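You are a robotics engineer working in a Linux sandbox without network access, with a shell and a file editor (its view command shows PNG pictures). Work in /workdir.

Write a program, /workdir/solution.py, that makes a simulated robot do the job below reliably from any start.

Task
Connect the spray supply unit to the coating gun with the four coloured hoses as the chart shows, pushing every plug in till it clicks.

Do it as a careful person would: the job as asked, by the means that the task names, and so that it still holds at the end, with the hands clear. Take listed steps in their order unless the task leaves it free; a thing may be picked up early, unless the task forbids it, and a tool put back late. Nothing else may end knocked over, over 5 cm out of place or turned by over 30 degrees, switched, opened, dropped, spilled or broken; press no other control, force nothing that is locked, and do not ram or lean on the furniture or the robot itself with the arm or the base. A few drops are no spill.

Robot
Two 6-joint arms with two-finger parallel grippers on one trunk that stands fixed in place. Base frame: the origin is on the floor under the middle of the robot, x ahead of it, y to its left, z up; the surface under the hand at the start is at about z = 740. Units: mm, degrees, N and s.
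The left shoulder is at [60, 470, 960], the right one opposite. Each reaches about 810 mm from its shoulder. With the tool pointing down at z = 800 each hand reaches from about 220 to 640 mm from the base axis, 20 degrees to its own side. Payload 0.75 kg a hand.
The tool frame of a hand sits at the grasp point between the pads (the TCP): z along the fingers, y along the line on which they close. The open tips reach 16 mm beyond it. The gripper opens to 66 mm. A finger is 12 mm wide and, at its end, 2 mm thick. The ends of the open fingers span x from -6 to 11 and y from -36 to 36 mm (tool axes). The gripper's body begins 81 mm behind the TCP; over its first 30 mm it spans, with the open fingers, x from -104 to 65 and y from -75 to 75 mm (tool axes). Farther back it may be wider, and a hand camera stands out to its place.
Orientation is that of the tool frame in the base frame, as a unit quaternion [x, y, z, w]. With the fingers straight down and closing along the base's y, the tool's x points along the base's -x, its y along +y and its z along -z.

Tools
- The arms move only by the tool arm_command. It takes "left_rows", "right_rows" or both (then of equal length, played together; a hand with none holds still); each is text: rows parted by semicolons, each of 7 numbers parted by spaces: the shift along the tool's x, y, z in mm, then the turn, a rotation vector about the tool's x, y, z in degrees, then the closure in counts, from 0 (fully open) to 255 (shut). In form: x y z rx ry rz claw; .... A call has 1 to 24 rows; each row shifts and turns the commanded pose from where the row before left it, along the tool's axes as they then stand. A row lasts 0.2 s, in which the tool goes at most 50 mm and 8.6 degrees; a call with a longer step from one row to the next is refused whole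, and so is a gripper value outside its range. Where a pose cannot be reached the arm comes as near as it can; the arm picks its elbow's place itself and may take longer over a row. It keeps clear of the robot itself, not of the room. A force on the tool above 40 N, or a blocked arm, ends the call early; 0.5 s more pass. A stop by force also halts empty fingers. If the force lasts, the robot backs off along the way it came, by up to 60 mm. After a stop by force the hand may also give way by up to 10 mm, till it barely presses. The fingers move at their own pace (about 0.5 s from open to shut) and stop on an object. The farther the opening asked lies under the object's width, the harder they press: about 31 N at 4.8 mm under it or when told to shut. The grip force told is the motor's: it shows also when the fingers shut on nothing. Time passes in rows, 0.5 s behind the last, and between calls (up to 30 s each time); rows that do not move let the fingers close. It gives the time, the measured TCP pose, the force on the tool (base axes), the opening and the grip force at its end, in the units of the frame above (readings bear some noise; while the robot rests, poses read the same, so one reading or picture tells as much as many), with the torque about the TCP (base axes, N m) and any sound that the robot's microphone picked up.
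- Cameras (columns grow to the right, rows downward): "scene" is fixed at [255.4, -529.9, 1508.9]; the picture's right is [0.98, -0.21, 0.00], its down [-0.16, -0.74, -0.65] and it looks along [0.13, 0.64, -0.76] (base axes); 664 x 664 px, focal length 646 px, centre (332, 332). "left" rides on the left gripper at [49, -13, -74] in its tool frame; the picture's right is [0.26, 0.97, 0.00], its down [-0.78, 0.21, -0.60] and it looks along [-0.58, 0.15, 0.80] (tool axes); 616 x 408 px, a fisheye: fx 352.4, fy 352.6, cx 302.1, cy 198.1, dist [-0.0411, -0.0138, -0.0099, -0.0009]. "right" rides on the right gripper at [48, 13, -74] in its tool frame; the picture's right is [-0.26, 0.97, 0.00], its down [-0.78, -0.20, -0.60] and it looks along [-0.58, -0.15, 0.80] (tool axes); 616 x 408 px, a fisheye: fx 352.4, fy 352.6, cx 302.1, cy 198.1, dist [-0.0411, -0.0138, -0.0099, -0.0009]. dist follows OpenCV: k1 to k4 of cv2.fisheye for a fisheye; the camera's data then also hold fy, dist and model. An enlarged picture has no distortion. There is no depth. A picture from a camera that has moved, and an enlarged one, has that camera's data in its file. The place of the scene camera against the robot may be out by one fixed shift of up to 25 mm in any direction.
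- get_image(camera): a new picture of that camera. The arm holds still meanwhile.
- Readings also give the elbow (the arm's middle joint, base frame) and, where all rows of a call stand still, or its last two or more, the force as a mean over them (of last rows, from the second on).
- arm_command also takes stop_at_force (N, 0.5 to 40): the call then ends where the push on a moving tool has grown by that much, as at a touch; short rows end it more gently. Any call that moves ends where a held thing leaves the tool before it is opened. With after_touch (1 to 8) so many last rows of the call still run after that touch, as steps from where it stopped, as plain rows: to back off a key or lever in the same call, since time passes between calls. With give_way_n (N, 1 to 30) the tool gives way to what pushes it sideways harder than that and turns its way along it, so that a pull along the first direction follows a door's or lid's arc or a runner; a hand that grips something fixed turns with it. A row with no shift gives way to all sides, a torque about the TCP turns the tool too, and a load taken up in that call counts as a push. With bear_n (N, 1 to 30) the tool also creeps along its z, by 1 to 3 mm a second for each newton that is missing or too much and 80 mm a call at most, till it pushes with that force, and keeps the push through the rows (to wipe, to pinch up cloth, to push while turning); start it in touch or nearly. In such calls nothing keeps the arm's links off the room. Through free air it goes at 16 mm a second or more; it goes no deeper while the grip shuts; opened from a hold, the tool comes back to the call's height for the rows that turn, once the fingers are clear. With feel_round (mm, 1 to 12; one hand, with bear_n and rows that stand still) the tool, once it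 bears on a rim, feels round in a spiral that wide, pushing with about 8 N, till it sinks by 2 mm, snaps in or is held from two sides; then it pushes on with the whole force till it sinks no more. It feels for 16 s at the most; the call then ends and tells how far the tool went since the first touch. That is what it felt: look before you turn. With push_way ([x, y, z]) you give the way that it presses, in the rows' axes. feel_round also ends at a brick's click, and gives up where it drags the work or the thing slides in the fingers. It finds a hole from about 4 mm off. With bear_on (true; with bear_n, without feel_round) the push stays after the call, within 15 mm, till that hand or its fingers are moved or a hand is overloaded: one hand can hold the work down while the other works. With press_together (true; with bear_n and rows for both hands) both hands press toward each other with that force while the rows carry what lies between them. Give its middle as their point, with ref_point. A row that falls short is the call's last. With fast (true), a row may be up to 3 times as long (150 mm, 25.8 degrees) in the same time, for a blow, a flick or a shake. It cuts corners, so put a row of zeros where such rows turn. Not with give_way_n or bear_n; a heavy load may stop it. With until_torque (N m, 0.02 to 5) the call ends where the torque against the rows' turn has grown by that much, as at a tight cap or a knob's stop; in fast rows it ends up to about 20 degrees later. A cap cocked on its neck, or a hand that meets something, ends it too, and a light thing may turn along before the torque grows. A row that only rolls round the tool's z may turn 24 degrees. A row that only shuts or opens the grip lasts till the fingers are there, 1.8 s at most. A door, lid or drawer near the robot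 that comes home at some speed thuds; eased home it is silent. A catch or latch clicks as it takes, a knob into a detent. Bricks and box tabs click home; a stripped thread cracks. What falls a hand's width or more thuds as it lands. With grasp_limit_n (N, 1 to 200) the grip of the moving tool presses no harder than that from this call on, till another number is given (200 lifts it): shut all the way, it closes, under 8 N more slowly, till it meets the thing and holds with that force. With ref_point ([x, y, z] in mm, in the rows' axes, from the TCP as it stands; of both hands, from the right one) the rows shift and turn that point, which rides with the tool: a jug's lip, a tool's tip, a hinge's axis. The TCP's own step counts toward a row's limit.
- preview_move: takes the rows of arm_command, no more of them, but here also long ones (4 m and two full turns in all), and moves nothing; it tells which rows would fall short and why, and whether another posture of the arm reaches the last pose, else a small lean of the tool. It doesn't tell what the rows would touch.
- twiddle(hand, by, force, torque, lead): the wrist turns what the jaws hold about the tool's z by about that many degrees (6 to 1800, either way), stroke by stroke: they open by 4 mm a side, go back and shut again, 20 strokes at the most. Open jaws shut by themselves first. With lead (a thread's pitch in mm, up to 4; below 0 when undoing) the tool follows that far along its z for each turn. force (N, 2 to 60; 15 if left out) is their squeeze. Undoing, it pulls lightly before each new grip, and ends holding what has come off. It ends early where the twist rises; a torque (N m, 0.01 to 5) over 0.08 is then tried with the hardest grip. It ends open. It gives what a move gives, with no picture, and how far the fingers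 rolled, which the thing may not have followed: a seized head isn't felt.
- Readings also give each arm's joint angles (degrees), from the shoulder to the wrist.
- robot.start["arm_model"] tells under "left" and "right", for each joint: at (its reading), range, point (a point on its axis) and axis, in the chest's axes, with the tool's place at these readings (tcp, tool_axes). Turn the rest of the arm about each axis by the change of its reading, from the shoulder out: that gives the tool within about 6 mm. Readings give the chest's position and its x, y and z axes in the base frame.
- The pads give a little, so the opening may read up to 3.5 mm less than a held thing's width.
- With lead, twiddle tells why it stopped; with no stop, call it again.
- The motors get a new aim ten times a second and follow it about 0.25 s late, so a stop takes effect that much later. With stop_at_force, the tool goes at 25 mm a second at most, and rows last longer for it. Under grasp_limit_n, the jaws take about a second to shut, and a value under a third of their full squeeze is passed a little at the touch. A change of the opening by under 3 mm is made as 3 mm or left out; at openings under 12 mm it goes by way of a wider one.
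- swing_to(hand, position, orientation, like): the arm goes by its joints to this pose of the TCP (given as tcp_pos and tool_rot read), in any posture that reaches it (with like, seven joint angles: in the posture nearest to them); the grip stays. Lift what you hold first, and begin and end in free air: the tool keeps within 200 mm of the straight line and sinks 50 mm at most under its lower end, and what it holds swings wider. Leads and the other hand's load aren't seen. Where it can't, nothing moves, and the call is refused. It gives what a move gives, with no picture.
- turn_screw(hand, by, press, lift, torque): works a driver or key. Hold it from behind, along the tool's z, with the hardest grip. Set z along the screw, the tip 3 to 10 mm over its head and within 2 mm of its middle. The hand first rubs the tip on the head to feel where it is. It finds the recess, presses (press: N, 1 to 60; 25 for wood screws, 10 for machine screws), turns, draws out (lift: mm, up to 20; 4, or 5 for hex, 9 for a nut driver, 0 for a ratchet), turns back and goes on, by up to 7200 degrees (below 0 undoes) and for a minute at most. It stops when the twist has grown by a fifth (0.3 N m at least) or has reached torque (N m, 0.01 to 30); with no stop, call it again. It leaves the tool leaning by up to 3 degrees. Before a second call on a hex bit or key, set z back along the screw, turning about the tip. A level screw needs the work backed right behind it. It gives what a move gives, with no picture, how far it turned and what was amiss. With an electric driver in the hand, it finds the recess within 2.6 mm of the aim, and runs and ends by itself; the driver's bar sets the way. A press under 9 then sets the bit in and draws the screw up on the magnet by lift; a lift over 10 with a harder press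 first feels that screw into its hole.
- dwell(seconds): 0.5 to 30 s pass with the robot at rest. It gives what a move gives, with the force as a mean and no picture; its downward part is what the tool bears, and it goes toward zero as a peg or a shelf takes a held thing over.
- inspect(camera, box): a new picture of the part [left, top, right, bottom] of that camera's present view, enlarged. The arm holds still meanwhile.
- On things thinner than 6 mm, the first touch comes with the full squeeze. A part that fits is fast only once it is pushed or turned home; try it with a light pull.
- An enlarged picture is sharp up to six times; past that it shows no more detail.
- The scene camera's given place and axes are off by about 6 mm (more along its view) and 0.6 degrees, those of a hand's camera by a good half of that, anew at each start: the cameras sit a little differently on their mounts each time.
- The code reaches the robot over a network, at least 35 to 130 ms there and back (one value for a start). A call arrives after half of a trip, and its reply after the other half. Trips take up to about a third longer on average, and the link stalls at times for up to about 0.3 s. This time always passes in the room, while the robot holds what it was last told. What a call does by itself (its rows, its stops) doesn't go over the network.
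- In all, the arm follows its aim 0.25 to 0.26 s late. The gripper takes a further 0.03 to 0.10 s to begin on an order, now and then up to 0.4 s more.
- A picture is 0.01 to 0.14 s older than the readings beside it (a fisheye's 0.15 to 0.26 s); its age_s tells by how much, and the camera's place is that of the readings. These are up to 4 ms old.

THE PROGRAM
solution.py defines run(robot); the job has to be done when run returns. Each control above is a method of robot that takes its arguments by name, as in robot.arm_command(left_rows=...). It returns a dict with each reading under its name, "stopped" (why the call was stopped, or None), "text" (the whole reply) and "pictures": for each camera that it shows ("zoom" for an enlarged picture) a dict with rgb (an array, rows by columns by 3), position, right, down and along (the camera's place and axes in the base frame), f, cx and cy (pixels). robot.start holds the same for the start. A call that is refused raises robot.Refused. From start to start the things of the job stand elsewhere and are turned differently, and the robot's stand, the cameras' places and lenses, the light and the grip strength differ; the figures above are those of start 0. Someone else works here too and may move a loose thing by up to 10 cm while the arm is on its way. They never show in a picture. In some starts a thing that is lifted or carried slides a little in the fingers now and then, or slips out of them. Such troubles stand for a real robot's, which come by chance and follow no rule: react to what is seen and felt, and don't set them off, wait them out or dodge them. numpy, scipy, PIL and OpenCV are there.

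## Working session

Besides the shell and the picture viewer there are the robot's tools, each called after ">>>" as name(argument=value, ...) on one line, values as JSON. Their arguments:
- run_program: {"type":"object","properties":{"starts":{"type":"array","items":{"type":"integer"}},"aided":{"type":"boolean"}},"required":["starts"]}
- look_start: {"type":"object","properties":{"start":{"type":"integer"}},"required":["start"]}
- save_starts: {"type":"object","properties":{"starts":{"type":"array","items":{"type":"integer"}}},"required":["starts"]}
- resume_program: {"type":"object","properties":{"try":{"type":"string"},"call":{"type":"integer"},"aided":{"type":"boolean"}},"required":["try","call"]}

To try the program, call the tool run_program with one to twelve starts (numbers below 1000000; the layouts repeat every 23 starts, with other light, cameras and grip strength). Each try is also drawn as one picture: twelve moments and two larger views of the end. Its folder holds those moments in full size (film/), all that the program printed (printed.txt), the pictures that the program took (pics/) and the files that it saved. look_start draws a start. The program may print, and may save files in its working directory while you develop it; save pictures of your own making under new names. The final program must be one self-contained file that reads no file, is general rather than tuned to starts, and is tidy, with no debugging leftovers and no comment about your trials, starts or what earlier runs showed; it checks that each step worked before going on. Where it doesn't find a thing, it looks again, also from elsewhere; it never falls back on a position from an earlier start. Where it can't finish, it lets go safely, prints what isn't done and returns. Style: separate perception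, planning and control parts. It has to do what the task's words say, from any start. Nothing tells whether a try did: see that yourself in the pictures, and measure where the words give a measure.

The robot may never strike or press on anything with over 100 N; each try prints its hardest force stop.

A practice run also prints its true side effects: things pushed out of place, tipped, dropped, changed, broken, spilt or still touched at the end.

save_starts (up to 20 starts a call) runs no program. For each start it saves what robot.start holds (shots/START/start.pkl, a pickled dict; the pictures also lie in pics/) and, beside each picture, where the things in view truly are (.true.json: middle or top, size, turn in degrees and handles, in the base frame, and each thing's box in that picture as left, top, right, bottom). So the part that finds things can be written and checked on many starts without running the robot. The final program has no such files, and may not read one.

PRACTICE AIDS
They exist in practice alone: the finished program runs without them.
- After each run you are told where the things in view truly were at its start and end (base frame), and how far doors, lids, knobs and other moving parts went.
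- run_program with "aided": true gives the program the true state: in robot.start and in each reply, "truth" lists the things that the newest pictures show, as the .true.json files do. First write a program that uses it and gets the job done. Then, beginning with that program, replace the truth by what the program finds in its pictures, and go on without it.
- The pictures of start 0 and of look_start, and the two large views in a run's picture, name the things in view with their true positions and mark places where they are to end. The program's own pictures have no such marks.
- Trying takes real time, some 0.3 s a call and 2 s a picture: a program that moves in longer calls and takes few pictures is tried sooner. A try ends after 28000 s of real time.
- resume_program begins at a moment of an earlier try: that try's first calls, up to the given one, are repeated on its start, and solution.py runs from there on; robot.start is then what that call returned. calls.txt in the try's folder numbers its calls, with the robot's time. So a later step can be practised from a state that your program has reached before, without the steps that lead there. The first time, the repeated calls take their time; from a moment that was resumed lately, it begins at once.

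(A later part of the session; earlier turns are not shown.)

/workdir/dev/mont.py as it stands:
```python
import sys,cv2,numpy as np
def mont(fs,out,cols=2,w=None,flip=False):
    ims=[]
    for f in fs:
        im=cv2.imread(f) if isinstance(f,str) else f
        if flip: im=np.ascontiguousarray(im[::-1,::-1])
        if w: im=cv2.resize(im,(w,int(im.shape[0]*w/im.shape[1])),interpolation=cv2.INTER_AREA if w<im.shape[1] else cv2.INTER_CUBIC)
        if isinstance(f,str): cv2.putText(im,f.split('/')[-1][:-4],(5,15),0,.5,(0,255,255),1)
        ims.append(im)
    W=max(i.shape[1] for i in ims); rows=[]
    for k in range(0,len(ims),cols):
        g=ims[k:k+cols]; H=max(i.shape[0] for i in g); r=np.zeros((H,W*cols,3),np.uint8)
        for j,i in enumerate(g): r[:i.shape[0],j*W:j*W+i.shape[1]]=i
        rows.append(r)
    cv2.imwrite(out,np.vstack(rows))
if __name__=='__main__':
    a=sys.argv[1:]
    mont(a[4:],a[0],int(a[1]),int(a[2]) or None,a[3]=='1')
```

>>> run_program(starts=[1114,1115,1116,1117,1119,1120,1121,1122,1124,1125,1126,1146])

```text
start 1114: the program ran to its end; ended at 469 s after 315 calls; force stops 7, the hardest at 40 N; side effects: none; picture: runs/052_start1114/film.png
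truly, at the start (base frame, mm): blue spray hose middle [413.0, 298.0, 745.0]; blue hose plug middle [355.0, 548.0, 747.0], turned 10.0 degrees; blue hose plug middle [484.0, 51.0, 747.0], turned -162.0 degrees; yellow spray hose middle [304.0, 84.0, 744.0]; yellow hose plug middle [288.0, 340.0, 747.0], turned 4.0 degrees; yellow hose plug middle [321.0, -172.0, 747.0], turned -175.0 degrees; red spray hose middle [404.0, 154.0, 744.0]; red hose plug middle [470.0, 402.0, 747.0], turned -15.0 degrees; red hose plug middle [377.0, -100.0, 747.0], turned -175.0 degrees; white spray hose middle [319.0, 267.0, 744.0]; white hose plug middle [289.0, 522.0, 747.0], turned 7.0 degrees; white hose plug middle [341.0, 11.0, 747.0], turned -178.0 degrees
truly, at the end (base frame, mm): blue spray hose middle [387.0, 244.0, 769.0]; blue hose plug middle [493.0, 413.0, 790.0], turned -86.0 degrees; blue hose plug middle [494.0, 77.0, 790.0], turned -90.0 degrees; yellow spray hose middle [378.0, 252.0, 771.0]; yellow hose plug middle [494.0, 368.0, 790.0], turned -91.0 degrees; yellow hose plug middle [494.0, 169.0, 790.0], turned -89.0 degrees; red spray hose middle [385.0, 194.0, 765.0]; red hose plug middle [494.0, 322.0, 790.0], turned -90.0 degrees; red hose plug middle [493.0, 31.0, 789.0], turned -92.0 degrees; white spray hose middle [365.0, 209.0, 766.0]; white hose plug middle [494.0, 276.0, 790.0], turned -91.0 degrees; white hose plug middle [494.0, 123.0, 790.0], turned -89.0 degrees; glass basket tube middle [422.0, -673.0, 787.0], turned -90.0 degrees; basket frame middle [492.0, -520.0, 788.0], turned -90.0 degrees; basket top plate middle [402.0, -350.0, 752.0], turned -90.0 degrees; glass basket tube middle [482.0, -673.0, 787.0], turned -90.0 degrees
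red hose to socket 3 of the supply unit: the plug lies badly in the fingers
real 953 s from 03:32:21, sim 469 s, 315 calls {'arm_command': array([174. , 536.6]), 'get_image': array([ 44. , 128.2]), 'inspect': array([ 57. , 145.3]), 'preview_move': array([20. , 19.7]), 'swing_to': array([20. , 24.1])}

start 1115: the program ran to its end; ended at 474 s after 302 calls; force stops 8, the hardest at 40 N; side effects: none; picture: runs/052_start1115/film.png
truly, at the start (base frame, mm): blue spray hose middle [531.0, 51.0, 744.0]; blue hose plug middle [547.0, 308.0, 747.0], turned -3.0 degrees; blue hose plug middle [524.0, -206.0, 747.0], turned -178.0 degrees; yellow spray hose middle [343.0, 69.0, 744.0]; yellow hose plug middle [332.0, 326.0, 747.0], turned 3.0 degrees; yellow hose plug middle [354.0, -187.0, 747.0], turned -177.0 degrees; red spray hose middle [482.0, 194.0, 744.0]; red hose plug middle [526.0, 445.0, 747.0], turned -14.0 degrees; red hose plug middle [470.0, -62.0, 747.0], turned -179.0 degrees; white spray hose middle [432.0, 147.0, 744.0]; white hose plug middle [465.0, 402.0, 747.0], turned -7.0 degrees; white hose plug middle [400.0, -107.0, 747.0], turned 173.0 degrees
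truly, at the end (base frame, mm): blue spray hose middle [441.0, 141.0, 766.0]; blue hose plug middle [544.0, 314.0, 790.0], turned -90.0 degrees; blue hose plug middle [544.0, -23.0, 790.0], turned -90.0 degrees; yellow spray hose middle [419.0, 176.0, 764.0]; yellow hose plug middle [544.0, 268.0, 790.0], turned -90.0 degrees; yellow hose plug middle [544.0, 69.0, 790.0], turned -90.0 degrees; red spray hose middle [435.0, 95.0, 768.0]; red hose plug middle [544.0, 222.0, 790.0], turned -90.0 degrees; red hose plug middle [543.0, -69.0, 789.0], turned -90.0 degrees; white spray hose middle [415.0, 110.0, 769.0]; white hose plug middle [544.0, 176.0, 790.0], turned -90.0 degrees; white hose plug middle [544.0, 23.0, 790.0], turned -90.0 degrees; basket top plate middle [452.0, -450.0, 752.0], turned -90.0 degrees; basket frame middle [542.0, -620.0, 788.0], turned -90.0 degrees; brass basket nut middle [562.0, -480.0, 746.0], turned 90.0 degrees; brass basket nut middle [562.0, -425.0, 746.0], turned 90.0 degrees
real 980 s from 03:31:28, sim 474 s, 302 calls {'arm_command': array([168. , 557.4]), 'get_image': array([ 43. , 129.5]), 'inspect': array([ 55. , 153.6]), 'preview_move': array([18., 18.]), 'swing_to': array([18. , 24.3])}

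start 1116: the program ran to its end; ended at 456 s after 288 calls; force stops 6, the hardest at 40 N; side effects: none; picture: runs/052_start1116/film.png
truly, at the start (base frame, mm): blue spray hose middle [457.0, 195.0, 744.0]; blue hose plug middle [490.0, 450.0, 747.0], turned -5.0 degrees; blue hose plug middle [434.0, -61.0, 747.0], turned -178.0 degrees; yellow spray hose middle [345.0, 89.0, 744.0]; yellow hose plug middle [351.0, 346.0, 747.0], turned -1.0 degrees; yellow hose plug middle [339.0, -167.0, 747.0], turned 179.0 degrees; red spray hose middle [519.0, 126.0, 748.0]; red hose plug middle [428.0, 362.0, 748.0], turned 32.0 degrees; red hose plug middle [542.0, -126.0, 747.0], turned 173.0 degrees; white spray hose middle [407.0, 81.0, 744.0]; white hose plug middle [404.0, 337.0, 747.0], turned 1.0 degrees; white hose plug middle [409.0, -176.0, 747.0], turned -179.0 degrees
truly, at the end (base frame, mm): blue spray hose middle [437.0, 150.0, 770.0]; blue hose plug middle [544.0, 314.0, 790.0], turned -89.0 degrees; blue hose plug middle [543.0, -22.0, 790.0], turned -94.0 degrees; yellow spray hose middle [429.0, 141.0, 772.0]; yellow hose plug middle [543.0, 268.0, 789.0], turned -87.0 degrees; yellow hose plug middle [544.0, 69.0, 790.0], turned -88.0 degrees; red spray hose middle [433.0, 89.0, 765.0]; red hose plug middle [544.0, 222.0, 790.0], turned -90.0 degrees; red hose plug middle [544.0, -69.0, 790.0], turned -90.0 degrees; white spray hose middle [415.0, 109.0, 766.0]; white hose plug middle [544.0, 176.0, 790.0], turned -90.0 degrees; white hose plug middle [543.0, 23.0, 790.0], turned -88.0 degrees; basket top plate middle [452.0, -450.0, 752.0], turned -90.0 degrees; basket frame middle [542.0, -620.0, 788.0], turned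 -90.0 degrees; brass basket nut middle [562.0, -480.0, 746.0], turned 90.0 degrees; brass basket nut middle [562.0, -425.0, 746.0], turned 90.0 degrees
real 900 s from 03:32:14, sim 455 s, 288 calls {'arm_command': array([159. , 493.4]), 'get_image': array([ 40. , 133.9]), 'inspect': array([ 54. , 143.7]), 'preview_move': array([17. , 17.2]), 'swing_to': array([18. , 19.3])}

start 1117: the program ran to its end; ended at 492 s after 320 calls; force stops 6, the hardest at 40 N; side effects: none; picture: runs/052_start1117/film.png
truly, at the start (base frame, mm): blue spray hose middle [421.0, 42.0, 744.0]; blue hose plug middle [460.0, 296.0, 747.0], turned -7.0 degrees; blue hose plug middle [404.0, -214.0, 747.0], turned -179.0 degrees; yellow spray hose middle [285.0, 130.0, 744.0]; yellow hose plug middle [289.0, 387.0, 747.0], turned -1.0 degrees; yellow hose plug middle [282.0, -126.0, 747.0], turned 179.0 degrees; red spray hose middle [430.0, 75.0, 746.0]; red hose plug middle [393.0, 329.0, 748.0], turned 6.0 degrees; red hose plug middle [484.0, -176.0, 748.0], turned -170.0 degrees; white spray hose middle [394.0, 202.0, 744.0]; white hose plug middle [455.0, 452.0, 747.0], turned -14.0 degrees; white hose plug middle [334.0, -47.0, 747.0], turned 166.0 degrees; brass basket nut middle [512.0, -370.0, 746.0], turned 90.0 degrees
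truly, at the end (base frame, mm): blue spray hose middle [390.0, 143.0, 763.0]; blue hose plug middle [494.0, 314.0, 790.0], turned -90.0 degrees; blue hose plug middle [494.0, -23.0, 789.0], turned -90.0 degrees; yellow spray hose middle [374.0, 143.0, 769.0]; yellow hose plug middle [494.0, 268.0, 790.0], turned -90.0 degrees; yellow hose plug middle [494.0, 68.0, 790.0], turned -88.0 degrees; red spray hose middle [386.0, 95.0, 766.0]; red hose plug middle [494.0, 222.0, 790.0], turned -89.0 degrees; red hose plug middle [494.0, -69.0, 790.0], turned -91.0 degrees; white spray hose middle [365.0, 109.0, 766.0]; white hose plug middle [494.0, 176.0, 789.0], turned -90.0 degrees; white hose plug middle [494.0, 23.0, 790.0], turned -90.0 degrees; basket top plate middle [402.0, -450.0, 752.0], turned -90.0 degrees; basket frame middle [492.0, -620.0, 788.0], turned -90.0 degrees; brass basket nut middle [512.0, -480.0, 746.0], turned 90.0 degrees; brass basket nut middle [512.0, -425.0, 746.0], turned 90.0 degrees
real 1000 s from 03:30:45, sim 492 s, 320 calls {'arm_command': array([186. , 579.5]), 'get_image': array([ 43. , 136.1]), 'inspect': array([ 54. , 145.4]), 'preview_move': array([15. , 13.8]), 'swing_to': array([22. , 29.7])}

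start 1119: the program ran to its end; ended at 501 s after 329 calls; force stops 6, the hardest at 40 N; side effects: none; picture: runs/052_start1119/film.png
truly, at the start (base frame, mm): blue spray hose middle [475.0, -82.0, 744.0]; blue hose plug middle [454.0, 172.0, 747.0], turned -3.0 degrees; blue hose plug middle [512.0, -335.0, 747.0], turned -173.0 degrees; yellow spray hose middle [320.0, -52.0, 744.0]; yellow hose plug middle [291.0, 203.0, 747.0], turned 6.0 degrees; yellow hose plug middle [348.0, -308.0, 747.0], turned -174.0 degrees; red spray hose middle [486.0, 82.0, 745.0]; red hose plug middle [513.0, 337.0, 747.0], turned -5.0 degrees; red hose plug middle [424.0, -163.0, 748.0], turned 156.0 degrees; white spray hose middle [376.0, -32.0, 744.0]; white hose plug middle [347.0, 223.0, 747.0], turned 6.0 degrees; white hose plug middle [405.0, -287.0, 747.0], turned -174.0 degrees
truly, at the end (base frame, mm): blue spray hose middle [391.0, 44.0, 763.0]; blue hose plug middle [494.0, 214.0, 790.0], turned -90.0 degrees; blue hose plug middle [494.0, -123.0, 790.0], turned -91.0 degrees; yellow spray hose middle [375.0, 50.0, 768.0]; yellow hose plug middle [494.0, 168.0, 790.0], turned -90.0 degrees; yellow hose plug middle [493.0, -32.0, 790.0], turned -86.0 degrees; red spray hose middle [386.0, -1.0, 767.0]; red hose plug middle [494.0, 122.0, 790.0], turned -89.0 degrees; red hose plug middle [494.0, -168.0, 790.0], turned -92.0 degrees; white spray hose middle [365.0, 9.0, 766.0]; white hose plug middle [494.0, 76.0, 790.0], turned -90.0 degrees; white hose plug middle [494.0, -77.0, 790.0], turned -90.0 degrees; basket top plate middle [402.0, -550.0, 752.0], turned -90.0 degrees; brass basket nut middle [512.0, -525.0, 746.0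], turned 90.0 degrees; brass basket nut middle [512.0, -470.0, 746.0], turned 90.0 degrees; brass basket nut middle [512.0, -580.0, 746.0], turned 90.0 degrees
real 988 s from 03:31:27, sim 501 s, 329 calls {'arm_command': array([188. , 559.5]), 'get_image': array([ 50. , 151.4]), 'inspect': array([ 56. , 143.9]), 'preview_move': array([17. , 15.7]), 'swing_to': array([18. , 21.8])}

start 1120: the program ran to its end; ended at 580 s after 360 calls; force stops 9, the hardest at 40 N; side effects: none; picture: runs/052_start1120/film.png
truly, at the start (base frame, mm): blue spray hose middle [405.0, 76.0, 745.0]; blue hose plug middle [394.0, 332.0, 747.0], turned 2.0 degrees; blue hose plug middle [410.0, -180.0, 747.0], turned 179.0 degrees; yellow spray hose middle [246.0, 188.0, 744.0]; yellow hose plug middle [254.0, 444.0, 747.0], turned -2.0 degrees; yellow hose plug middle [237.0, -69.0, 747.0], turned 178.0 degrees; red spray hose middle [419.0, 208.0, 744.0]; red hose plug middle [451.0, 462.0, 747.0], turned -8.0 degrees; red hose plug middle [367.0, -41.0, 747.0], turned 164.0 degrees; white spray hose middle [332.0, 225.0, 744.0]; white hose plug middle [366.0, 479.0, 747.0], turned -8.0 degrees; white hose plug middle [298.0, -30.0, 747.0], turned 172.0 degrees; brass basket nut middle [462.0, -320.0, 746.0], turned 90.0 degrees; hose chart middle [695.0, 167.0, 885.0], turned -91.0 degrees
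truly, at the end (base frame, mm): blue spray hose middle [340.0, 195.0, 766.0]; blue hose plug middle [444.0, 364.0, 790.0], turned -89.0 degrees; blue hose plug middle [443.0, 27.0, 790.0], turned -91.0 degrees; yellow spray hose middle [319.0, 199.0, 767.0]; yellow hose plug middle [444.0, 318.0, 790.0], turned -89.0 degrees; yellow hose plug middle [444.0, 119.0, 790.0], turned -88.0 degrees; red spray hose middle [342.0, 153.0, 766.0]; red hose plug middle [444.0, 272.0, 790.0], turned -90.0 degrees; red hose plug middle [444.0, -18.0, 790.0], turned -92.0 degrees; white spray hose middle [315.0, 153.0, 769.0]; white hose plug middle [443.0, 226.0, 790.0], turned -91.0 degrees; white hose plug middle [444.0, 73.0, 790.0], turned -89.0 degrees; basket top plate middle [352.0, -400.0, 752.0], turned -90.0 degrees; basket frame middle [442.0, -570.0, 788.0], turned -90.0 degrees; glass basket tube middle [372.0, -723.0, 787.0], turned -90.0 degrees; brass basket nut middle [462.0, -430.0, 746.0], turned 90.0 degrees
real 1121 s from 03:31:26, sim 580 s, 360 calls {'arm_command': array([210. , 666.7]), 'get_image': array([ 49., 145.]), 'inspect': array([ 59. , 153.4]), 'preview_move': array([19. , 18.7]), 'swing_to': array([23. , 28.7])}

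start 1121: the program ran to its end; ended at 1104 s after 675 calls; force stops 9, the hardest at 40 N; side effects: none; picture: runs/052_start1121/film.png
truly, at the start (base frame, mm): blue spray hose middle [437.0, -92.0, 744.0]; blue hose plug middle [474.0, 162.0, 747.0], turned 0.0 degrees; blue hose plug middle [388.0, -345.0, 747.0], turned 174.0 degrees; yellow spray hose middle [307.0, -36.0, 745.0]; yellow hose plug middle [355.0, 206.0, 748.0], turned -28.0 degrees; yellow hose plug middle [342.0, -287.0, 747.0], turned -165.0 degrees; red spray hose middle [412.0, -72.0, 745.0]; red hose plug middle [404.0, 183.0, 747.0], turned -3.0 degrees; red hose plug middle [435.0, -327.0, 747.0], turned -175.0 degrees; white spray hose middle [322.0, 78.0, 744.0]; white hose plug middle [284.0, 329.0, 747.0], turned 2.0 degrees; white hose plug middle [392.0, -169.0, 747.0], turned -161.0 degrees; brass basket nut middle [512.0, -470.0, 746.0], turned 90.0 degrees
truly, at the end (base frame, mm): blue spray hose middle [315.0, 20.0, 741.0]; blue hose plug middle [196.0, 120.0, 586.0], turned 67.0 degrees; blue hose plug middle [493.0, -122.0, 790.0], turned -92.0 degrees; yellow spray hose middle [366.0, 69.0, 769.0]; yellow hose plug middle [494.0, -31.0, 790.0], turned 88.0 degrees; yellow hose plug middle [493.0, 168.0, 790.0], turned 90.0 degrees; red spray hose middle [381.0, -19.0, 764.0]; red hose plug middle [493.0, 122.0, 789.0], turned -89.0 degrees; red hose plug middle [494.0, -169.0, 790.0], turned -90.0 degrees; white spray hose middle [366.0, -11.0, 772.0]; white hose plug middle [493.0, 76.0, 790.0], turned -90.0 degrees; white hose plug middle [494.0, -77.0, 790.0], turned -89.0 degrees; basket top plate middle [402.0, -550.0, 752.0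], turned -90.0 degrees; brass basket nut middle [512.0, -470.0, 746.0], turned 90.0 degrees; brass basket nut middle [512.0, -525.0, 746.0], turned 90.0 degrees; brass basket nut middle [512.0, -580.0, 746.0], turned 90.0 degrees
yellow hose to socket 2 of the supply unit: the plug is no longer where it was seen
yellow hose to socket 2 of the supply unit: the plug is no longer where it was seen
yellow hose to socket 2 of the supply unit: the plug is no longer where it was seen
yellow hose to socket 2 of the supply unit: the plug is no longer where it was seen
yellow hose to socket 2 of the supply unit: the plug is no longer where it was seen
yellow hose to socket 2 of the supply unit: the fingers are 0 mm apart, so they do not hold the plug
yellow hose to socket 2 of the supply unit: the plug is no longer where it was seen
yellow hose to socket 1 of the gun unit: the plug is no longer home
yellow hose to socket 1 of the gun unit: the plug has moved too far in the fingers
blue hose to socket 1 of the supply unit: the plug is no longer home
blue hose to socket 1 of the supply unit: the plug was not found
blue hose to socket 1 of the supply unit: the plug was not found
CUT
real 1890 s from 03:32:23, sim 1103 s, 675 calls {'arm_command': array([ 370. , 1049.1]), 'get_image': array([154. , 325.3]), 'inspect': array([ 98. , 215.5]), 'preview_move': array([28. , 37.6]), 'swing_to': array([25., 33.])}

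start 1122: the program ran to its end; ended at 521 s after 338 calls; force stops 7, the hardest at 40 N; side effects: none; picture: runs/052_start1122/film.png
truly, at the start (base frame, mm): blue spray hose middle [413.0, -40.0, 744.0]; blue hose plug middle [367.0, 212.0, 747.0], turned 15.0 degrees; blue hose plug middle [430.0, -296.0, 747.0], turned -179.0 degrees; yellow spray hose middle [291.0, 71.0, 744.0]; yellow hose plug middle [298.0, 328.0, 747.0], turned -2.0 degrees; yellow hose plug middle [284.0, -186.0, 747.0], turned 178.0 degrees; red spray hose middle [446.0, 77.0, 744.0]; red hose plug middle [430.0, 333.0, 747.0], turned 3.0 degrees; red hose plug middle [461.0, -179.0, 747.0], turned -177.0 degrees; white spray hose middle [341.0, 109.0, 744.0]; white hose plug middle [336.0, 365.0, 747.0], turned 1.0 degrees; white hose plug middle [346.0, -148.0, 747.0], turned -179.0 degrees
truly, at the end (base frame, mm): blue spray hose middle [390.0, 97.0, 765.0]; blue hose plug middle [493.0, 263.0, 790.0], turned -87.0 degrees; blue hose plug middle [494.0, -73.0, 790.0], turned -90.0 degrees; yellow spray hose middle [370.0, 96.0, 767.0]; yellow hose plug middle [494.0, 218.0, 790.0], turned -89.0 degrees; yellow hose plug middle [494.0, 19.0, 790.0], turned -89.0 degrees; red spray hose middle [386.0, 47.0, 765.0]; red hose plug middle [494.0, 172.0, 790.0], turned -90.0 degrees; red hose plug middle [494.0, -119.0, 790.0], turned -91.0 degrees; white spray hose middle [364.0, 47.0, 768.0]; white hose plug middle [493.0, 126.0, 789.0], turned -91.0 degrees; white hose plug middle [494.0, -27.0, 790.0], turned -90.0 degrees; basket top plate middle [402.0, -500.0, 752.0], turned -90.0 degrees; brass basket nut middle [512.0, -475.0, 746.0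], turned 90.0 degrees; brass basket nut middle [512.0, -530.0, 746.0], turned 90.0 degrees; brass basket nut middle [512.0, -420.0, 746.0], turned 90.0 degrees
real 1032 s from 03:30:43, sim 521 s, 338 calls {'arm_command': array([193. , 599.7]), 'get_image': array([ 57. , 160.1]), 'inspect': array([ 54., 136.]), 'preview_move': array([16. , 14.6]), 'swing_to': array([18. , 25.6])}

start 1124: the program ran to its end; ended at 443 s after 283 calls; force stops 5, the hardest at 40 N; side effects: none; picture: runs/052_start1124/film.png
truly, at the start (base frame, mm): blue spray hose middle [415.0, 48.0, 744.0]; blue hose plug middle [407.0, 305.0, 747.0], turned 2.0 degrees; blue hose plug middle [423.0, -209.0, 747.0], turned -178.0 degrees; yellow spray hose middle [273.0, -38.0, 744.0]; yellow hose plug middle [262.0, 219.0, 747.0], turned 3.0 degrees; yellow hose plug middle [289.0, -294.0, 747.0], turned -172.0 degrees; red spray hose middle [382.0, -14.0, 744.0]; red hose plug middle [391.0, 243.0, 747.0], turned -2.0 degrees; red hose plug middle [373.0, -270.0, 747.0], turned 178.0 degrees; white spray hose middle [329.0, 67.0, 744.0]; white hose plug middle [355.0, 322.0, 747.0], turned -7.0 degrees; white hose plug middle [326.0, -190.0, 747.0], turned -174.0 degrees; hose chart middle [704.0, 51.0, 885.0], turned -88.0 degrees
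truly, at the end (base frame, mm): blue spray hose middle [342.0, 48.0, 766.0]; blue hose plug middle [443.0, 213.0, 790.0], turned -87.0 degrees; blue hose plug middle [444.0, -123.0, 790.0], turned -91.0 degrees; yellow spray hose middle [319.0, 47.0, 767.0]; yellow hose plug middle [443.0, 167.0, 790.0], turned -87.0 degrees; yellow hose plug middle [444.0, -31.0, 790.0], turned -89.0 degrees; red spray hose middle [336.0, -2.0, 766.0]; red hose plug middle [444.0, 122.0, 790.0], turned -90.0 degrees; red hose plug middle [444.0, -168.0, 790.0], turned -92.0 degrees; white spray hose middle [314.0, -2.0, 768.0]; white hose plug middle [444.0, 76.0, 790.0], turned -90.0 degrees; white hose plug middle [444.0, -77.0, 790.0], turned -90.0 degrees; basket top plate middle [352.0, -550.0, 752.0], turned -90.0 degrees; brass basket nut middle [462.0, -525.0, 746.0], turned 90.0 degrees; brass basket nut middle [462.0, -470.0, 746.0], turned 90.0 degrees; brass basket nut middle [462.0, -580.0, 746.0], turned 90.0 degrees
real 889 s from 03:32:19, sim 443 s, 283 calls {'arm_command': array([163. , 505.3]), 'get_image': array([ 37. , 121.2]), 'inspect': array([ 52. , 135.3]), 'preview_move': array([15. , 13.5]), 'swing_to': array([16. , 18.4])}

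start 1125: the program ran to its end; ended at 473 s after 313 calls; force stops 12, the hardest at 40 N; side effects: none; picture: runs/052_start1125/film.png
truly, at the start (base frame, mm): blue spray hose middle [464.0, 115.0, 746.0]; blue hose plug middle [502.0, 367.0, 747.0], turned 2.0 degrees; blue hose plug middle [373.0, -122.0, 748.0], turned 153.0 degrees; yellow spray hose middle [323.0, -33.0, 744.0]; yellow hose plug middle [297.0, 223.0, 747.0], turned 6.0 degrees; yellow hose plug middle [349.0, -288.0, 747.0], turned -174.0 degrees; red spray hose middle [458.0, 11.0, 744.0]; red hose plug middle [451.0, 266.0, 747.0], turned 6.0 degrees; red hose plug middle [430.0, -242.0, 747.0], turned 172.0 degrees; white spray hose middle [418.0, 77.0, 744.0]; white hose plug middle [407.0, 333.0, 747.0], turned -1.0 degrees; white hose plug middle [455.0, -177.0, 748.0], turned -167.0 degrees
truly, at the end (base frame, mm): blue spray hose middle [391.0, 99.0, 763.0]; blue hose plug middle [494.0, 263.0, 790.0], turned -89.0 degrees; blue hose plug middle [494.0, -73.0, 789.0], turned -90.0 degrees; yellow spray hose middle [373.0, 95.0, 766.0]; yellow hose plug middle [493.0, 217.0, 790.0], turned -88.0 degrees; yellow hose plug middle [494.0, 19.0, 790.0], turned -88.0 degrees; red spray hose middle [383.0, 41.0, 765.0]; red hose plug middle [494.0, 172.0, 790.0], turned -90.0 degrees; red hose plug middle [494.0, -119.0, 790.0], turned -91.0 degrees; white spray hose middle [364.0, 40.0, 767.0]; white hose plug middle [494.0, 126.0, 789.0], turned -90.0 degrees; white hose plug middle [492.0, -27.0, 790.0], turned -90.0 degrees; basket top plate middle [402.0, -500.0, 752.0], turned -90.0 degrees; brass basket nut middle [512.0, -530.0, 746.0],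 turned 90.0 degrees; brass basket nut middle [512.0, -475.0, 746.0], turned 90.0 degrees; brass basket nut middle [512.0, -420.0, 746.0], turned 90.0 degrees
real 955 s from 03:31:23, sim 473 s, 313 calls {'arm_command': array([184. , 558.7]), 'get_image': array([ 40. , 124.9]), 'inspect': array([ 54. , 139.4]), 'preview_move': array([17., 15.]), 'swing_to': array([18. , 19.7])}

start 1126: the program ran to its end; ended at 540 s after 342 calls; force stops 7, the hardest at 40 N; side effects: none; picture: runs/052_start1126/film.png
truly, at the start (base frame, mm): blue spray hose middle [433.0, 28.0, 744.0]; blue hose plug middle [442.0, 277.0, 747.0], turned -14.0 degrees; blue hose plug middle [500.0, -216.0, 747.0], turned -156.0 degrees; yellow spray hose middle [291.0, 142.0, 744.0]; yellow hose plug middle [298.0, 398.0, 747.0], turned -2.0 degrees; yellow hose plug middle [283.0, -115.0, 747.0], turned 178.0 degrees; red spray hose middle [452.0, 15.0, 747.0]; red hose plug middle [477.0, 271.0, 748.0], turned -6.0 degrees; red hose plug middle [421.0, -240.0, 748.0], turned 176.0 degrees; white spray hose middle [362.0, 204.0, 744.0]; white hose plug middle [394.0, 458.0, 747.0], turned -10.0 degrees; white hose plug middle [343.0, -51.0, 747.0], turned 174.0 degrees
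truly, at the end (base frame, mm): blue spray hose middle [387.0, 146.0, 768.0]; blue hose plug middle [493.0, 314.0, 790.0], turned -88.0 degrees; blue hose plug middle [494.0, -23.0, 790.0], turned -90.0 degrees; yellow spray hose middle [377.0, 156.0, 771.0]; yellow hose plug middle [494.0, 268.0, 790.0], turned -90.0 degrees; yellow hose plug middle [494.0, 69.0, 790.0], turned -89.0 degrees; red spray hose middle [385.0, 99.0, 767.0]; red hose plug middle [493.0, 223.0, 790.0], turned 24.0 degrees; red hose plug middle [493.0, -68.0, 790.0], turned -89.0 degrees; white spray hose middle [365.0, 109.0, 766.0]; white hose plug middle [494.0, 176.0, 790.0], turned -90.0 degrees; white hose plug middle [494.0, 23.0, 790.0], turned -90.0 degrees; basket top plate middle [402.0, -450.0, 752.0], turned -90.0 degrees; basket frame middle [492.0, -620.0, 788.0], turned -90.0 degrees; brass basket nut middle [512.0, -480.0, 746.0], turned 90.0 degrees; brass basket nut middle [512.0, -425.0, 746.0], turned 90.0 degrees
real 1080 s from 03:30:45, sim 540 s, 342 calls {'arm_command': array([193. , 634.6]), 'get_image': array([ 49. , 151.5]), 'inspect': array([ 58. , 144.7]), 'preview_move': array([20. , 21.7]), 'swing_to': array([22. , 24.4])}

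start 1146: the program ran to its end; ended at 497 s after 308 calls; force stops 6, the hardest at 40 N; side effects: none; picture: runs/052_start1146/film.png
truly, at the start (base frame, mm): blue spray hose middle [382.0, 134.0, 748.0]; blue hose plug middle [336.0, 383.0, 748.0], turned 23.0 degrees; blue hose plug middle [371.0, -120.0, 748.0], turned 177.0 degrees; yellow spray hose middle [246.0, 128.0, 744.0]; yellow hose plug middle [236.0, 385.0, 747.0], turned 2.0 degrees; yellow hose plug middle [256.0, -128.0, 747.0], turned -178.0 degrees; red spray hose middle [417.0, -20.0, 745.0]; red hose plug middle [435.0, 229.0, 748.0], turned -19.0 degrees; red hose plug middle [452.0, -272.0, 748.0], turned -170.0 degrees; white spray hose middle [344.0, 105.0, 744.0]; white hose plug middle [398.0, 356.0, 747.0], turned -12.0 degrees; white hose plug middle [297.0, -147.0, 747.0], turned 169.0 degrees; hose chart middle [711.0, -34.0, 885.0], turned -92.0 degrees; brass basket nut middle [462.0, -420.0, 746.0], turned 90.0 degrees
truly, at the end (base frame, mm): blue spray hose middle [346.0, 102.0, 775.0]; blue hose plug middle [444.0, 264.0, 790.0], turned -89.0 degrees; blue hose plug middle [444.0, -73.0, 790.0], turned -91.0 degrees; yellow spray hose middle [328.0, 80.0, 774.0]; yellow hose plug middle [444.0, 19.0, 790.0], turned -89.0 degrees; red spray hose middle [336.0, 17.0, 767.0]; red hose plug middle [444.0, -119.0, 790.0], turned -89.0 degrees; white spray hose middle [315.0, 58.0, 767.0]; white hose plug middle [443.0, -26.0, 790.0], turned -92.0 degrees; basket top plate middle [352.0, -500.0, 752.0], turned -90.0 degrees; brass basket nut middle [462.0, -530.0, 746.0], turned 90.0 degrees; brass basket nut middle [462.0, -475.0, 746.0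], turned 90.0 degrees; brass basket nut middle [462.0, -420.0, 746.0], turned 90.0 degrees; basket frame middle [442.0, -670.0, 788.0], turned -90.0 degrees; basket hanger rod middle [537.0, -500.0, 790.0], turned 90.0 degrees; hanger stand middle [537.0, -500.0, 753.0], turned -90.0 degrees
real 1007 s from 03:30:45, sim 496 s, 308 calls {'arm_command': array([180. , 608.7]), 'get_image': array([ 41., 122.]), 'inspect': array([ 54. , 146.3]), 'preview_move': array([15. , 15.8]), 'swing_to': array([18., 24.])}
```

```bash
cd /workdir; grep -n "CONNECT\|PRINT\|plan \|grip \|SLIDE\|heard\|found v.* yellow\|crossings" runs/052_start1121/log.txt | cut -c1-170 | head -120
```

```text
80: 61.1 #36   found v36 yellow [ 342.2 -287.7  748.5] head -74 match 0.95 
83: 61.1 #36   crossings []
85: 64.6 #38   found v38 yellow [355.6 203.5 748.5] head 60 match 0.83 
87: 64.6 #38   crossings [('red', 'blue', np.float64(-147.92757917566934))]
89: 67.9 #40   crossings []
94: 70.3 #42   crossings [('yellow', 'white', np.float64(115.07242082433066))]
98: 79.8 #45   crossings []
100: 82.1 #47   crossings [('white', 'yellow', np.float64(162.07242082433066))]
101: 82.1 #47 CONNECT white hose to socket 4 of the supply unit 1 PRESHIFT
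102: 82.1 #48   plan left Grasp(skew=0, pitch=0, roll=0, along=0, opening=26) cost 0.0 False 0
106: 86.9 #52   plan left Grasp(skew=0, pitch=0, roll=0, along=0, opening=26) cost 0.0 False 0
113:101.7 #59   l grip 0 16.0
119:109.9 #65   l grip 26 25.6
121:112.1 #67 CONNECT yellow hose to socket 1 of the gun unit 1 
122:112.1 #67   plan right Grasp(skew=0, pitch=22, roll=0, along=-3, opening=28) cost 0.4 True 0
125:119.9 #70   found v70 yellow [ 352.9 -290.7  748.5] head -76 match 0.95 
127:119.9 #72   plan right Grasp(skew=0, pitch=22, roll=0, along=-3, opening=28) cost 0.4 True 183
133:129.4 #77   r grip 0 15.2
141:138.1 #84   PUSH socket [506.  -30.1 793. ] sup 0.78 vs bench [-1.9  0.9  2.5] roll 15 grip [-2.6 -0.4 11.4] [-0.3 21.4  0.1]
147:150.3 #90     ['heard: snap'] stopped in row 3 (right hand): the force on the tool passed its limit at 40 N (the readings are from after the stop); the commanded pose
151:155.4 #93   r grip 26 26.0
155:164.9 #98   found v98 yellow [338.5 293.8 748.5] head 73 match 0.92 
156:164.9 #98 CONNECT white hose to socket 2 of the gun unit 1 
160:172.1 #102   plan right Grasp(skew=0, pitch=22, roll=0, along=-3, opening=28) cost 0.0 True 0
164:177.4 #106   plan right Grasp(skew=0, pitch=22, roll=0, along=-3, opening=28) cost 0.0 True 114
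170:187.0 #111   r grip 0 16.0
179:195.3 #118   PUSH socket [505.  -76.4 792.8] sup 0.72 vs bench [-2.9  0.5  2.3] roll 5 grip [-3.8 -0.1 14.3] [ 1.1 19.3 -0.4]
183:201.6 #122     ['heard: snap'] stopped in row 3 (right hand): the force on the tool passed its limit at 40 N (the readings are from after the stop); the commanded pos
185:203.0 #123   r grip 26 26.0
190:212.2 #128 CONNECT red hose to socket 4 of the gun unit 1 
191:212.2 #128   plan right Grasp(skew=0, pitch=22, roll=0, along=-3, opening=28) cost 0.0 True 0
196:220.3 #133   plan right Grasp(skew=0, pitch=22, roll=0, along=-3, opening=28) cost 0.0 True 202
202:229.8 #138   r grip 0 16.0
210:238.1 #145   PUSH socket [ 504.4 -168.1  792.4] sup 0.72 vs bench [-3.5  0.8  1.9] roll -1 grip [-1.8 -0.4  9. ] [-0.7 21.7  0.3]
213:242.9 #148     ['heard: snap'] stopped in row 3 (right hand): the force on the tool passed its limit at 40 N (the readings are from after the stop); the commanded pos
215:244.4 #149   r grip 26 26.0
221:254.1 #154 CONNECT red hose to socket 3 of the supply unit 1 
222:254.1 #155   plan left Grasp(skew=0, pitch=22, roll=0, along=-3, opening=28) cost 0.0 True 0
226:258.3 #159   plan left Grasp(skew=0, pitch=22, roll=0, along=-3, opening=28) cost 0.0 True 25
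232:268.2 #164   l grip 0 15.6
241:276.3 #171   PUSH socket [505.2 122.9 792.5] sup 0.85 vs bench [-3.  -0.2  2. ] roll 0 grip [-3.4 -0.1  9.3] [-0.3 22.3  0.1]
244:280.8 #174     ['heard: snap'] stopped in row 3 (left hand): the force on the tool passed its limit at 40 N (the readings are from after the stop); the commanded pose
246:282.2 #175   l grip 26 25.6
249:287.1 #179   found v179 yellow [305.  220.5 748.5] head 85 match 0.86 
255:294.3 #182 CONNECT blue hose to socket 3 of the gun unit 1 
256:294.3 #183   plan right Grasp(skew=0, pitch=22, roll=0, along=-3, opening=28) cost 0.0 True 0
260:299.6 #187   plan right Grasp(skew=0, pitch=22, roll=0, along=-3, opening=28) cost 0.0 True 0
266:308.7 #192   r grip 0 16.0
275:317.3 #199   PUSH socket [ 504.6 -122.1  792.3] sup 0.69 vs bench [-3.3  0.8  1.8] roll -0 grip [-1.8 -0.4  9.2] [-0.5 21.6  0.2]
278:322.0 #202     ['heard: snap'] stopped in row 3 (right hand): the force on the tool passed its limit at 40 N (the readings are from after the stop); the commanded pos
280:323.4 #203   r grip 26 26.0
286:332.3 #208 CONNECT blue hose to socket 1 of the supply unit 1 
287:332.3 #209   plan left Grasp(skew=-20, pitch=38, roll=0, along=-7, opening=28) cost 5.3 True 0
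291:335.9 #213   plan left Grasp(skew=-20, pitch=38, roll=0, along=-7, opening=28) cost 4.0 True 24
297:346.9 #218   l grip 0 18.0
306:353.1 #225   PUSH socket [505.7 215.2 791.5] sup 0.82 vs bench [-2.6  0.1  1. ] roll -2 grip [-12.   -0.3  11.4] [-2.1 38.1  1.6]
310:361.0 #229     ['heard: snap'] None
312:362.4 #230   l grip 26 26.0
315:368.1 #234   found v234 yellow [304.7 220.  748.5] head 85 match 0.84 
317:368.1 #234 CONNECT white hose to socket 4 of the supply unit 2 
318:368.1 #235   plan left Grasp(skew=0, pitch=22, roll=0, along=-3, opening=28) cost 0.0 True 0
322:374.4 #239   plan left Grasp(skew=0, pitch=22, roll=0, along=-3, opening=28) cost 0.1 True 0
328:384.2 #244   l grip 0 15.6
336:391.9 #251   PUSH socket [505.2  76.8 792.6] sup 0.81 vs bench [-3.  -0.3  2.1] roll 0 grip [-3.3 -0.1  9.6] [-0.2 26.7  0.1]
339:396.3 #254     ['heard: snap'] stopped in row 3 (left hand): the force on the tool passed its limit at 40 N (the readings are from after the stop); the commanded pose
341:397.7 #255   l grip 26 25.6
353:428.7 #275   found v275 yellow [385.4 160.7 748.5] head 53 match 0.94 
354:428.7 #275 CONNECT yellow hose to socket 2 of the supply unit 1 
355:428.7 #276   plan left Grasp(skew=0, pitch=22, roll=0, along=-3, opening=28) cost 0.0 True 0
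357:433.4 #278 PRINT yellow hose to socket 2 of the supply unit: the plug is no longer where it was seen
368:467.9 #296   found v296 yellow [383.1 161.3 748.5] head 57 match 0.72 
369:467.9 #296 CONNECT yellow hose to socket 2 of the supply unit 2 
370:467.9 #297   plan left Grasp(skew=0, pitch=22, roll=0, along=-3, opening=28) cost 0.0 True 0
372:472.5 #299 PRINT yellow hose to socket 2 of the supply unit: the plug is no longer where it was seen
383:507.1 #317   found v317 yellow [384.  161.1 748.5] head 56 match 0.71 
384:507.1 #317 CONNECT yellow hose to socket 2 of the supply unit 3 
385:507.1 #318   plan left Grasp(skew=0, pitch=22, roll=0, along=-3, opening=28) cost 0.0 True 0
387:512.8 #320 PRINT yellow hose to socket 2 of the supply unit: the plug is no longer where it was seen
398:547.9 #338   found v338 yellow [383.8 161.6 748.5] head 57 match 0.71 
399:547.9 #338 CONNECT yellow hose to socket 2 of the supply unit 4 
400:547.9 #339   plan left Grasp(skew=0, pitch=22, roll=0, along=-3, opening=22) cost 1.0 True 0
402:553.8 #341 PRINT yellow hose to socket 2 of the supply unit: the plug is no longer where it was seen
413:588.7 #359   found v359 yellow [384.  160.4 748.5] head 55 match 0.67 
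414:588.7 #359 CONNECT yellow hose to socket 2 of the supply unit 5 
415:588.7 #360   plan left Grasp(skew=0, pitch=38, roll=0, along=-3, opening=28) cost 1.1 True 0
417:593.5 #362 PRINT yellow hose to socket 2 of the supply unit: the plug is no longer where it was seen
422:606.8 #370   found v370 yellow [494.  -41.5 748.5] head 15 match 0.67 
423:606.8 #370 CONNECT yellow hose to socket 2 of the supply unit 6 
424:606.8 #371   plan left Grasp(skew=15, pitch=15, roll=-30, along=-31, opening=15) cost 14.6 False 0
426:611.0 #373   found v373 yellow [494.4 -57.6 748.5] head 10 match 0.58 
432:611.0 #375   plan left Grasp(skew=180, pitch=-15, roll=30, along=-31, opening=15) cost 17.5 False 153
441:630.4 #381     ['heard: pop'] None
448:637.1 #387   l grip 9.0 8.4
450:639.4 #389   l grip 0 0.0
451:640.8 #390   l grip 15 14.0
453:643.1 #392 PRINT yellow hose to socket 2 of the supply unit: the fingers are 0 mm apart, so they do not hold the plug
455:651.3 #395   found v395 yellow [490.  -24.1 748.5] head 59 match 0.91 
456:651.3 #395 CONNECT yellow hose to socket 2 of the supply unit 7 
457:651.3 #395   plan right Grasp(skew=0, pitch=15, roll=-30, along=-31, opening=15) cost 13.3 False 0
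460:662.5 #398   found v398 yellow [485.9 -23.3 748.5] head 42 match 0.88 
466:662.5 #400   plan right Grasp(skew=0, pitch=15, roll=-38, along=-31, opening=15) cost 9.7 False 58
475:679.5 #408   r grip 9.0 8.4
477:681.9 #410   r grip 0 5.2
484:694.0 #418   r grip 15 15.2
486:696.2 #420 CONNECT yellow hose to socket 2 of the supply unit 8 
487:696.2 #420   plan left Grasp(skew=-20, pitch=22, roll=0, along=-3, opening=28) cost 2.8 True 0
490:706.3 #423 PRINT yellow hose to socket 2 of the supply unit: the plug is no longer where it was seen
492:709.0 #425   found v425 yellow [434.6 -26.2 748.5] head 39 match 0.90 
493:709.0 #425   found v425 yellow [403.4 147.7 748.5] head 35 match 0.85 
494:709.0 #425 CONNECT yellow hose to socket 2 of the supply unit 9 
495:709.0 #426   plan left Grasp(skew=-20, pitch=22, roll=-10, along=-7, opening=28) cost 7.3 True 0
497:714.1 #428   found v428 yellow [435.6 -26.6 748.5] head 44 match 0.92 
503:714.1 #430   plan left Grasp(skew=10, pitch=np.float64(1.787533669992115), roll=-18, along=-7, opening=28) cost 6.3 True 234
512:730.2 #438   l grip 19.0 18.8
514:732.6 #440   l grip 0 14.0
522:740.5 #447   PUSH socket [505.4 168.7 792.6] sup 0.82 vs bench [-2.9 -0.3  2.1] roll -0 grip [-6.1 -0.1  9.2] [-0.7 12.5  0.2]
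525:745.0 #450     ['heard: snap'] stopped in row 3 (left hand): the force on the tool passed its limit at 40 N (the readings are from after the stop); the commanded pose
527:746.5 #451   l grip 26 26.0
615:784.8 #484 PRINT yellow hose to socket 1 of the gun unit: the plug is no longer home
620:803.9 #491   found v491 yellow [400.4 152.6 748.5] head 44 match 0.87 
```

```bash
cd /workdir/runs/052_start1121; sed -n '342,356p' log.txt | cut -c1-150; python ../../dev/mont.py ../../tmp/m.png 3 520 0 v234.jpg v259.jpg v261.jpg v275.jpg v278.jpg v370.jpg
```

```text
399.1 #256   l move [454.9  76.4 863.3] [ 0.4 28.4  0. ] err [ 0.6 -3.5 10.2] [-1.  -0.8 -0.2] F [ 13.3 -15.9  -4.8] open 25.6
402.4 #258   l move [319.2 158.3 972.6] [  0. -18.   0.] err [ 3.1  0.5 -6. ] [ 0.6 -0.2  0.4] F [ 13.8 -14.4   0.2] open 65.6
404.4 #260   l move [319.2 273.3 972.6] [  0. -18.   0.] err [-0.4  1.2  0.1] [ 0.3  0.  -0.2] F [14.1 -9.8  2.5] open 65.6
407.3 #262   l move [319.2  43.3 972.6] [  0. -18.   0.] err [1.  0.6 1.4] [-0.2 -0.3 -0. ] F [-17.   23.4  -7. ] open 65.6
409.7 #264   l move [226.3 -27.1 920.3] [-15.   6.   0.] err [-0.   1.  -6.9] [0.7 0.6 0.3] F [  3.2 -11.3   4.6] open 65.6
415.0 #266   l move [270. 500. 990.] [ 0. -0.  0.] err [0.2 0.7 1.9] [-0.1 -0.6  0.1] F [-10.1  -3.2  -7.6] open 65.6
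418.9 #267   r move [ 322.8 -110.1  963.6] [  0. -18.   0.] err [ 1.5  0.6 -1.4] [ 0.4 -0.  -0. ] F [-14.  -17.9  -5.9] open 66.0
420.9 #269   r move [ 322.8 -225.1  963.6] [  0. -18.   0.] err [ 2.3  0.  -4.8] [-0.6  0.6 -0.1] F [14.3 11.8  1.7] open 66.0
422.9 #271   r move [ 322.8 -340.1  963.6] [  0. -18.   0.] err [-1.5  0.7  0.4] [0.  0.  0.2] F [14.   7.7  2. ] open 66.0
425.6 #273   r move [ 270. -500.  990.] [ 0. -0.  0.] err [-1.2  0.3  0.3] [-0.3 -0.3 -0.1] F [11.5  0.5  5.4] open 66.0
428.7 #274   l move [251.2 213.3 936.7] [ 0. -0.  0.] err [-1.1 -0.5 -0.2] [ 0.3 -0.2  0.1] F [-7.3 11.5 -1.3] open 65.6
428.7 #275   found v275 yellow [385.4 160.7 748.5] head 53 match 0.94 
428.7 #275 CONNECT yellow hose to socket 2 of the supply unit 1 
428.7 #276   plan left Grasp(skew=0, pitch=22, roll=0, along=-3, opening=28) cost 0.0 True 0
433.4 #277   l move [377.  104.4 847.5] [ 60. -10.   0.] err [-0.1 -0.8 -2.6] [ 0.3 -0.1 -0.4] F [-12.   10.5   1.8] open 65.6
```

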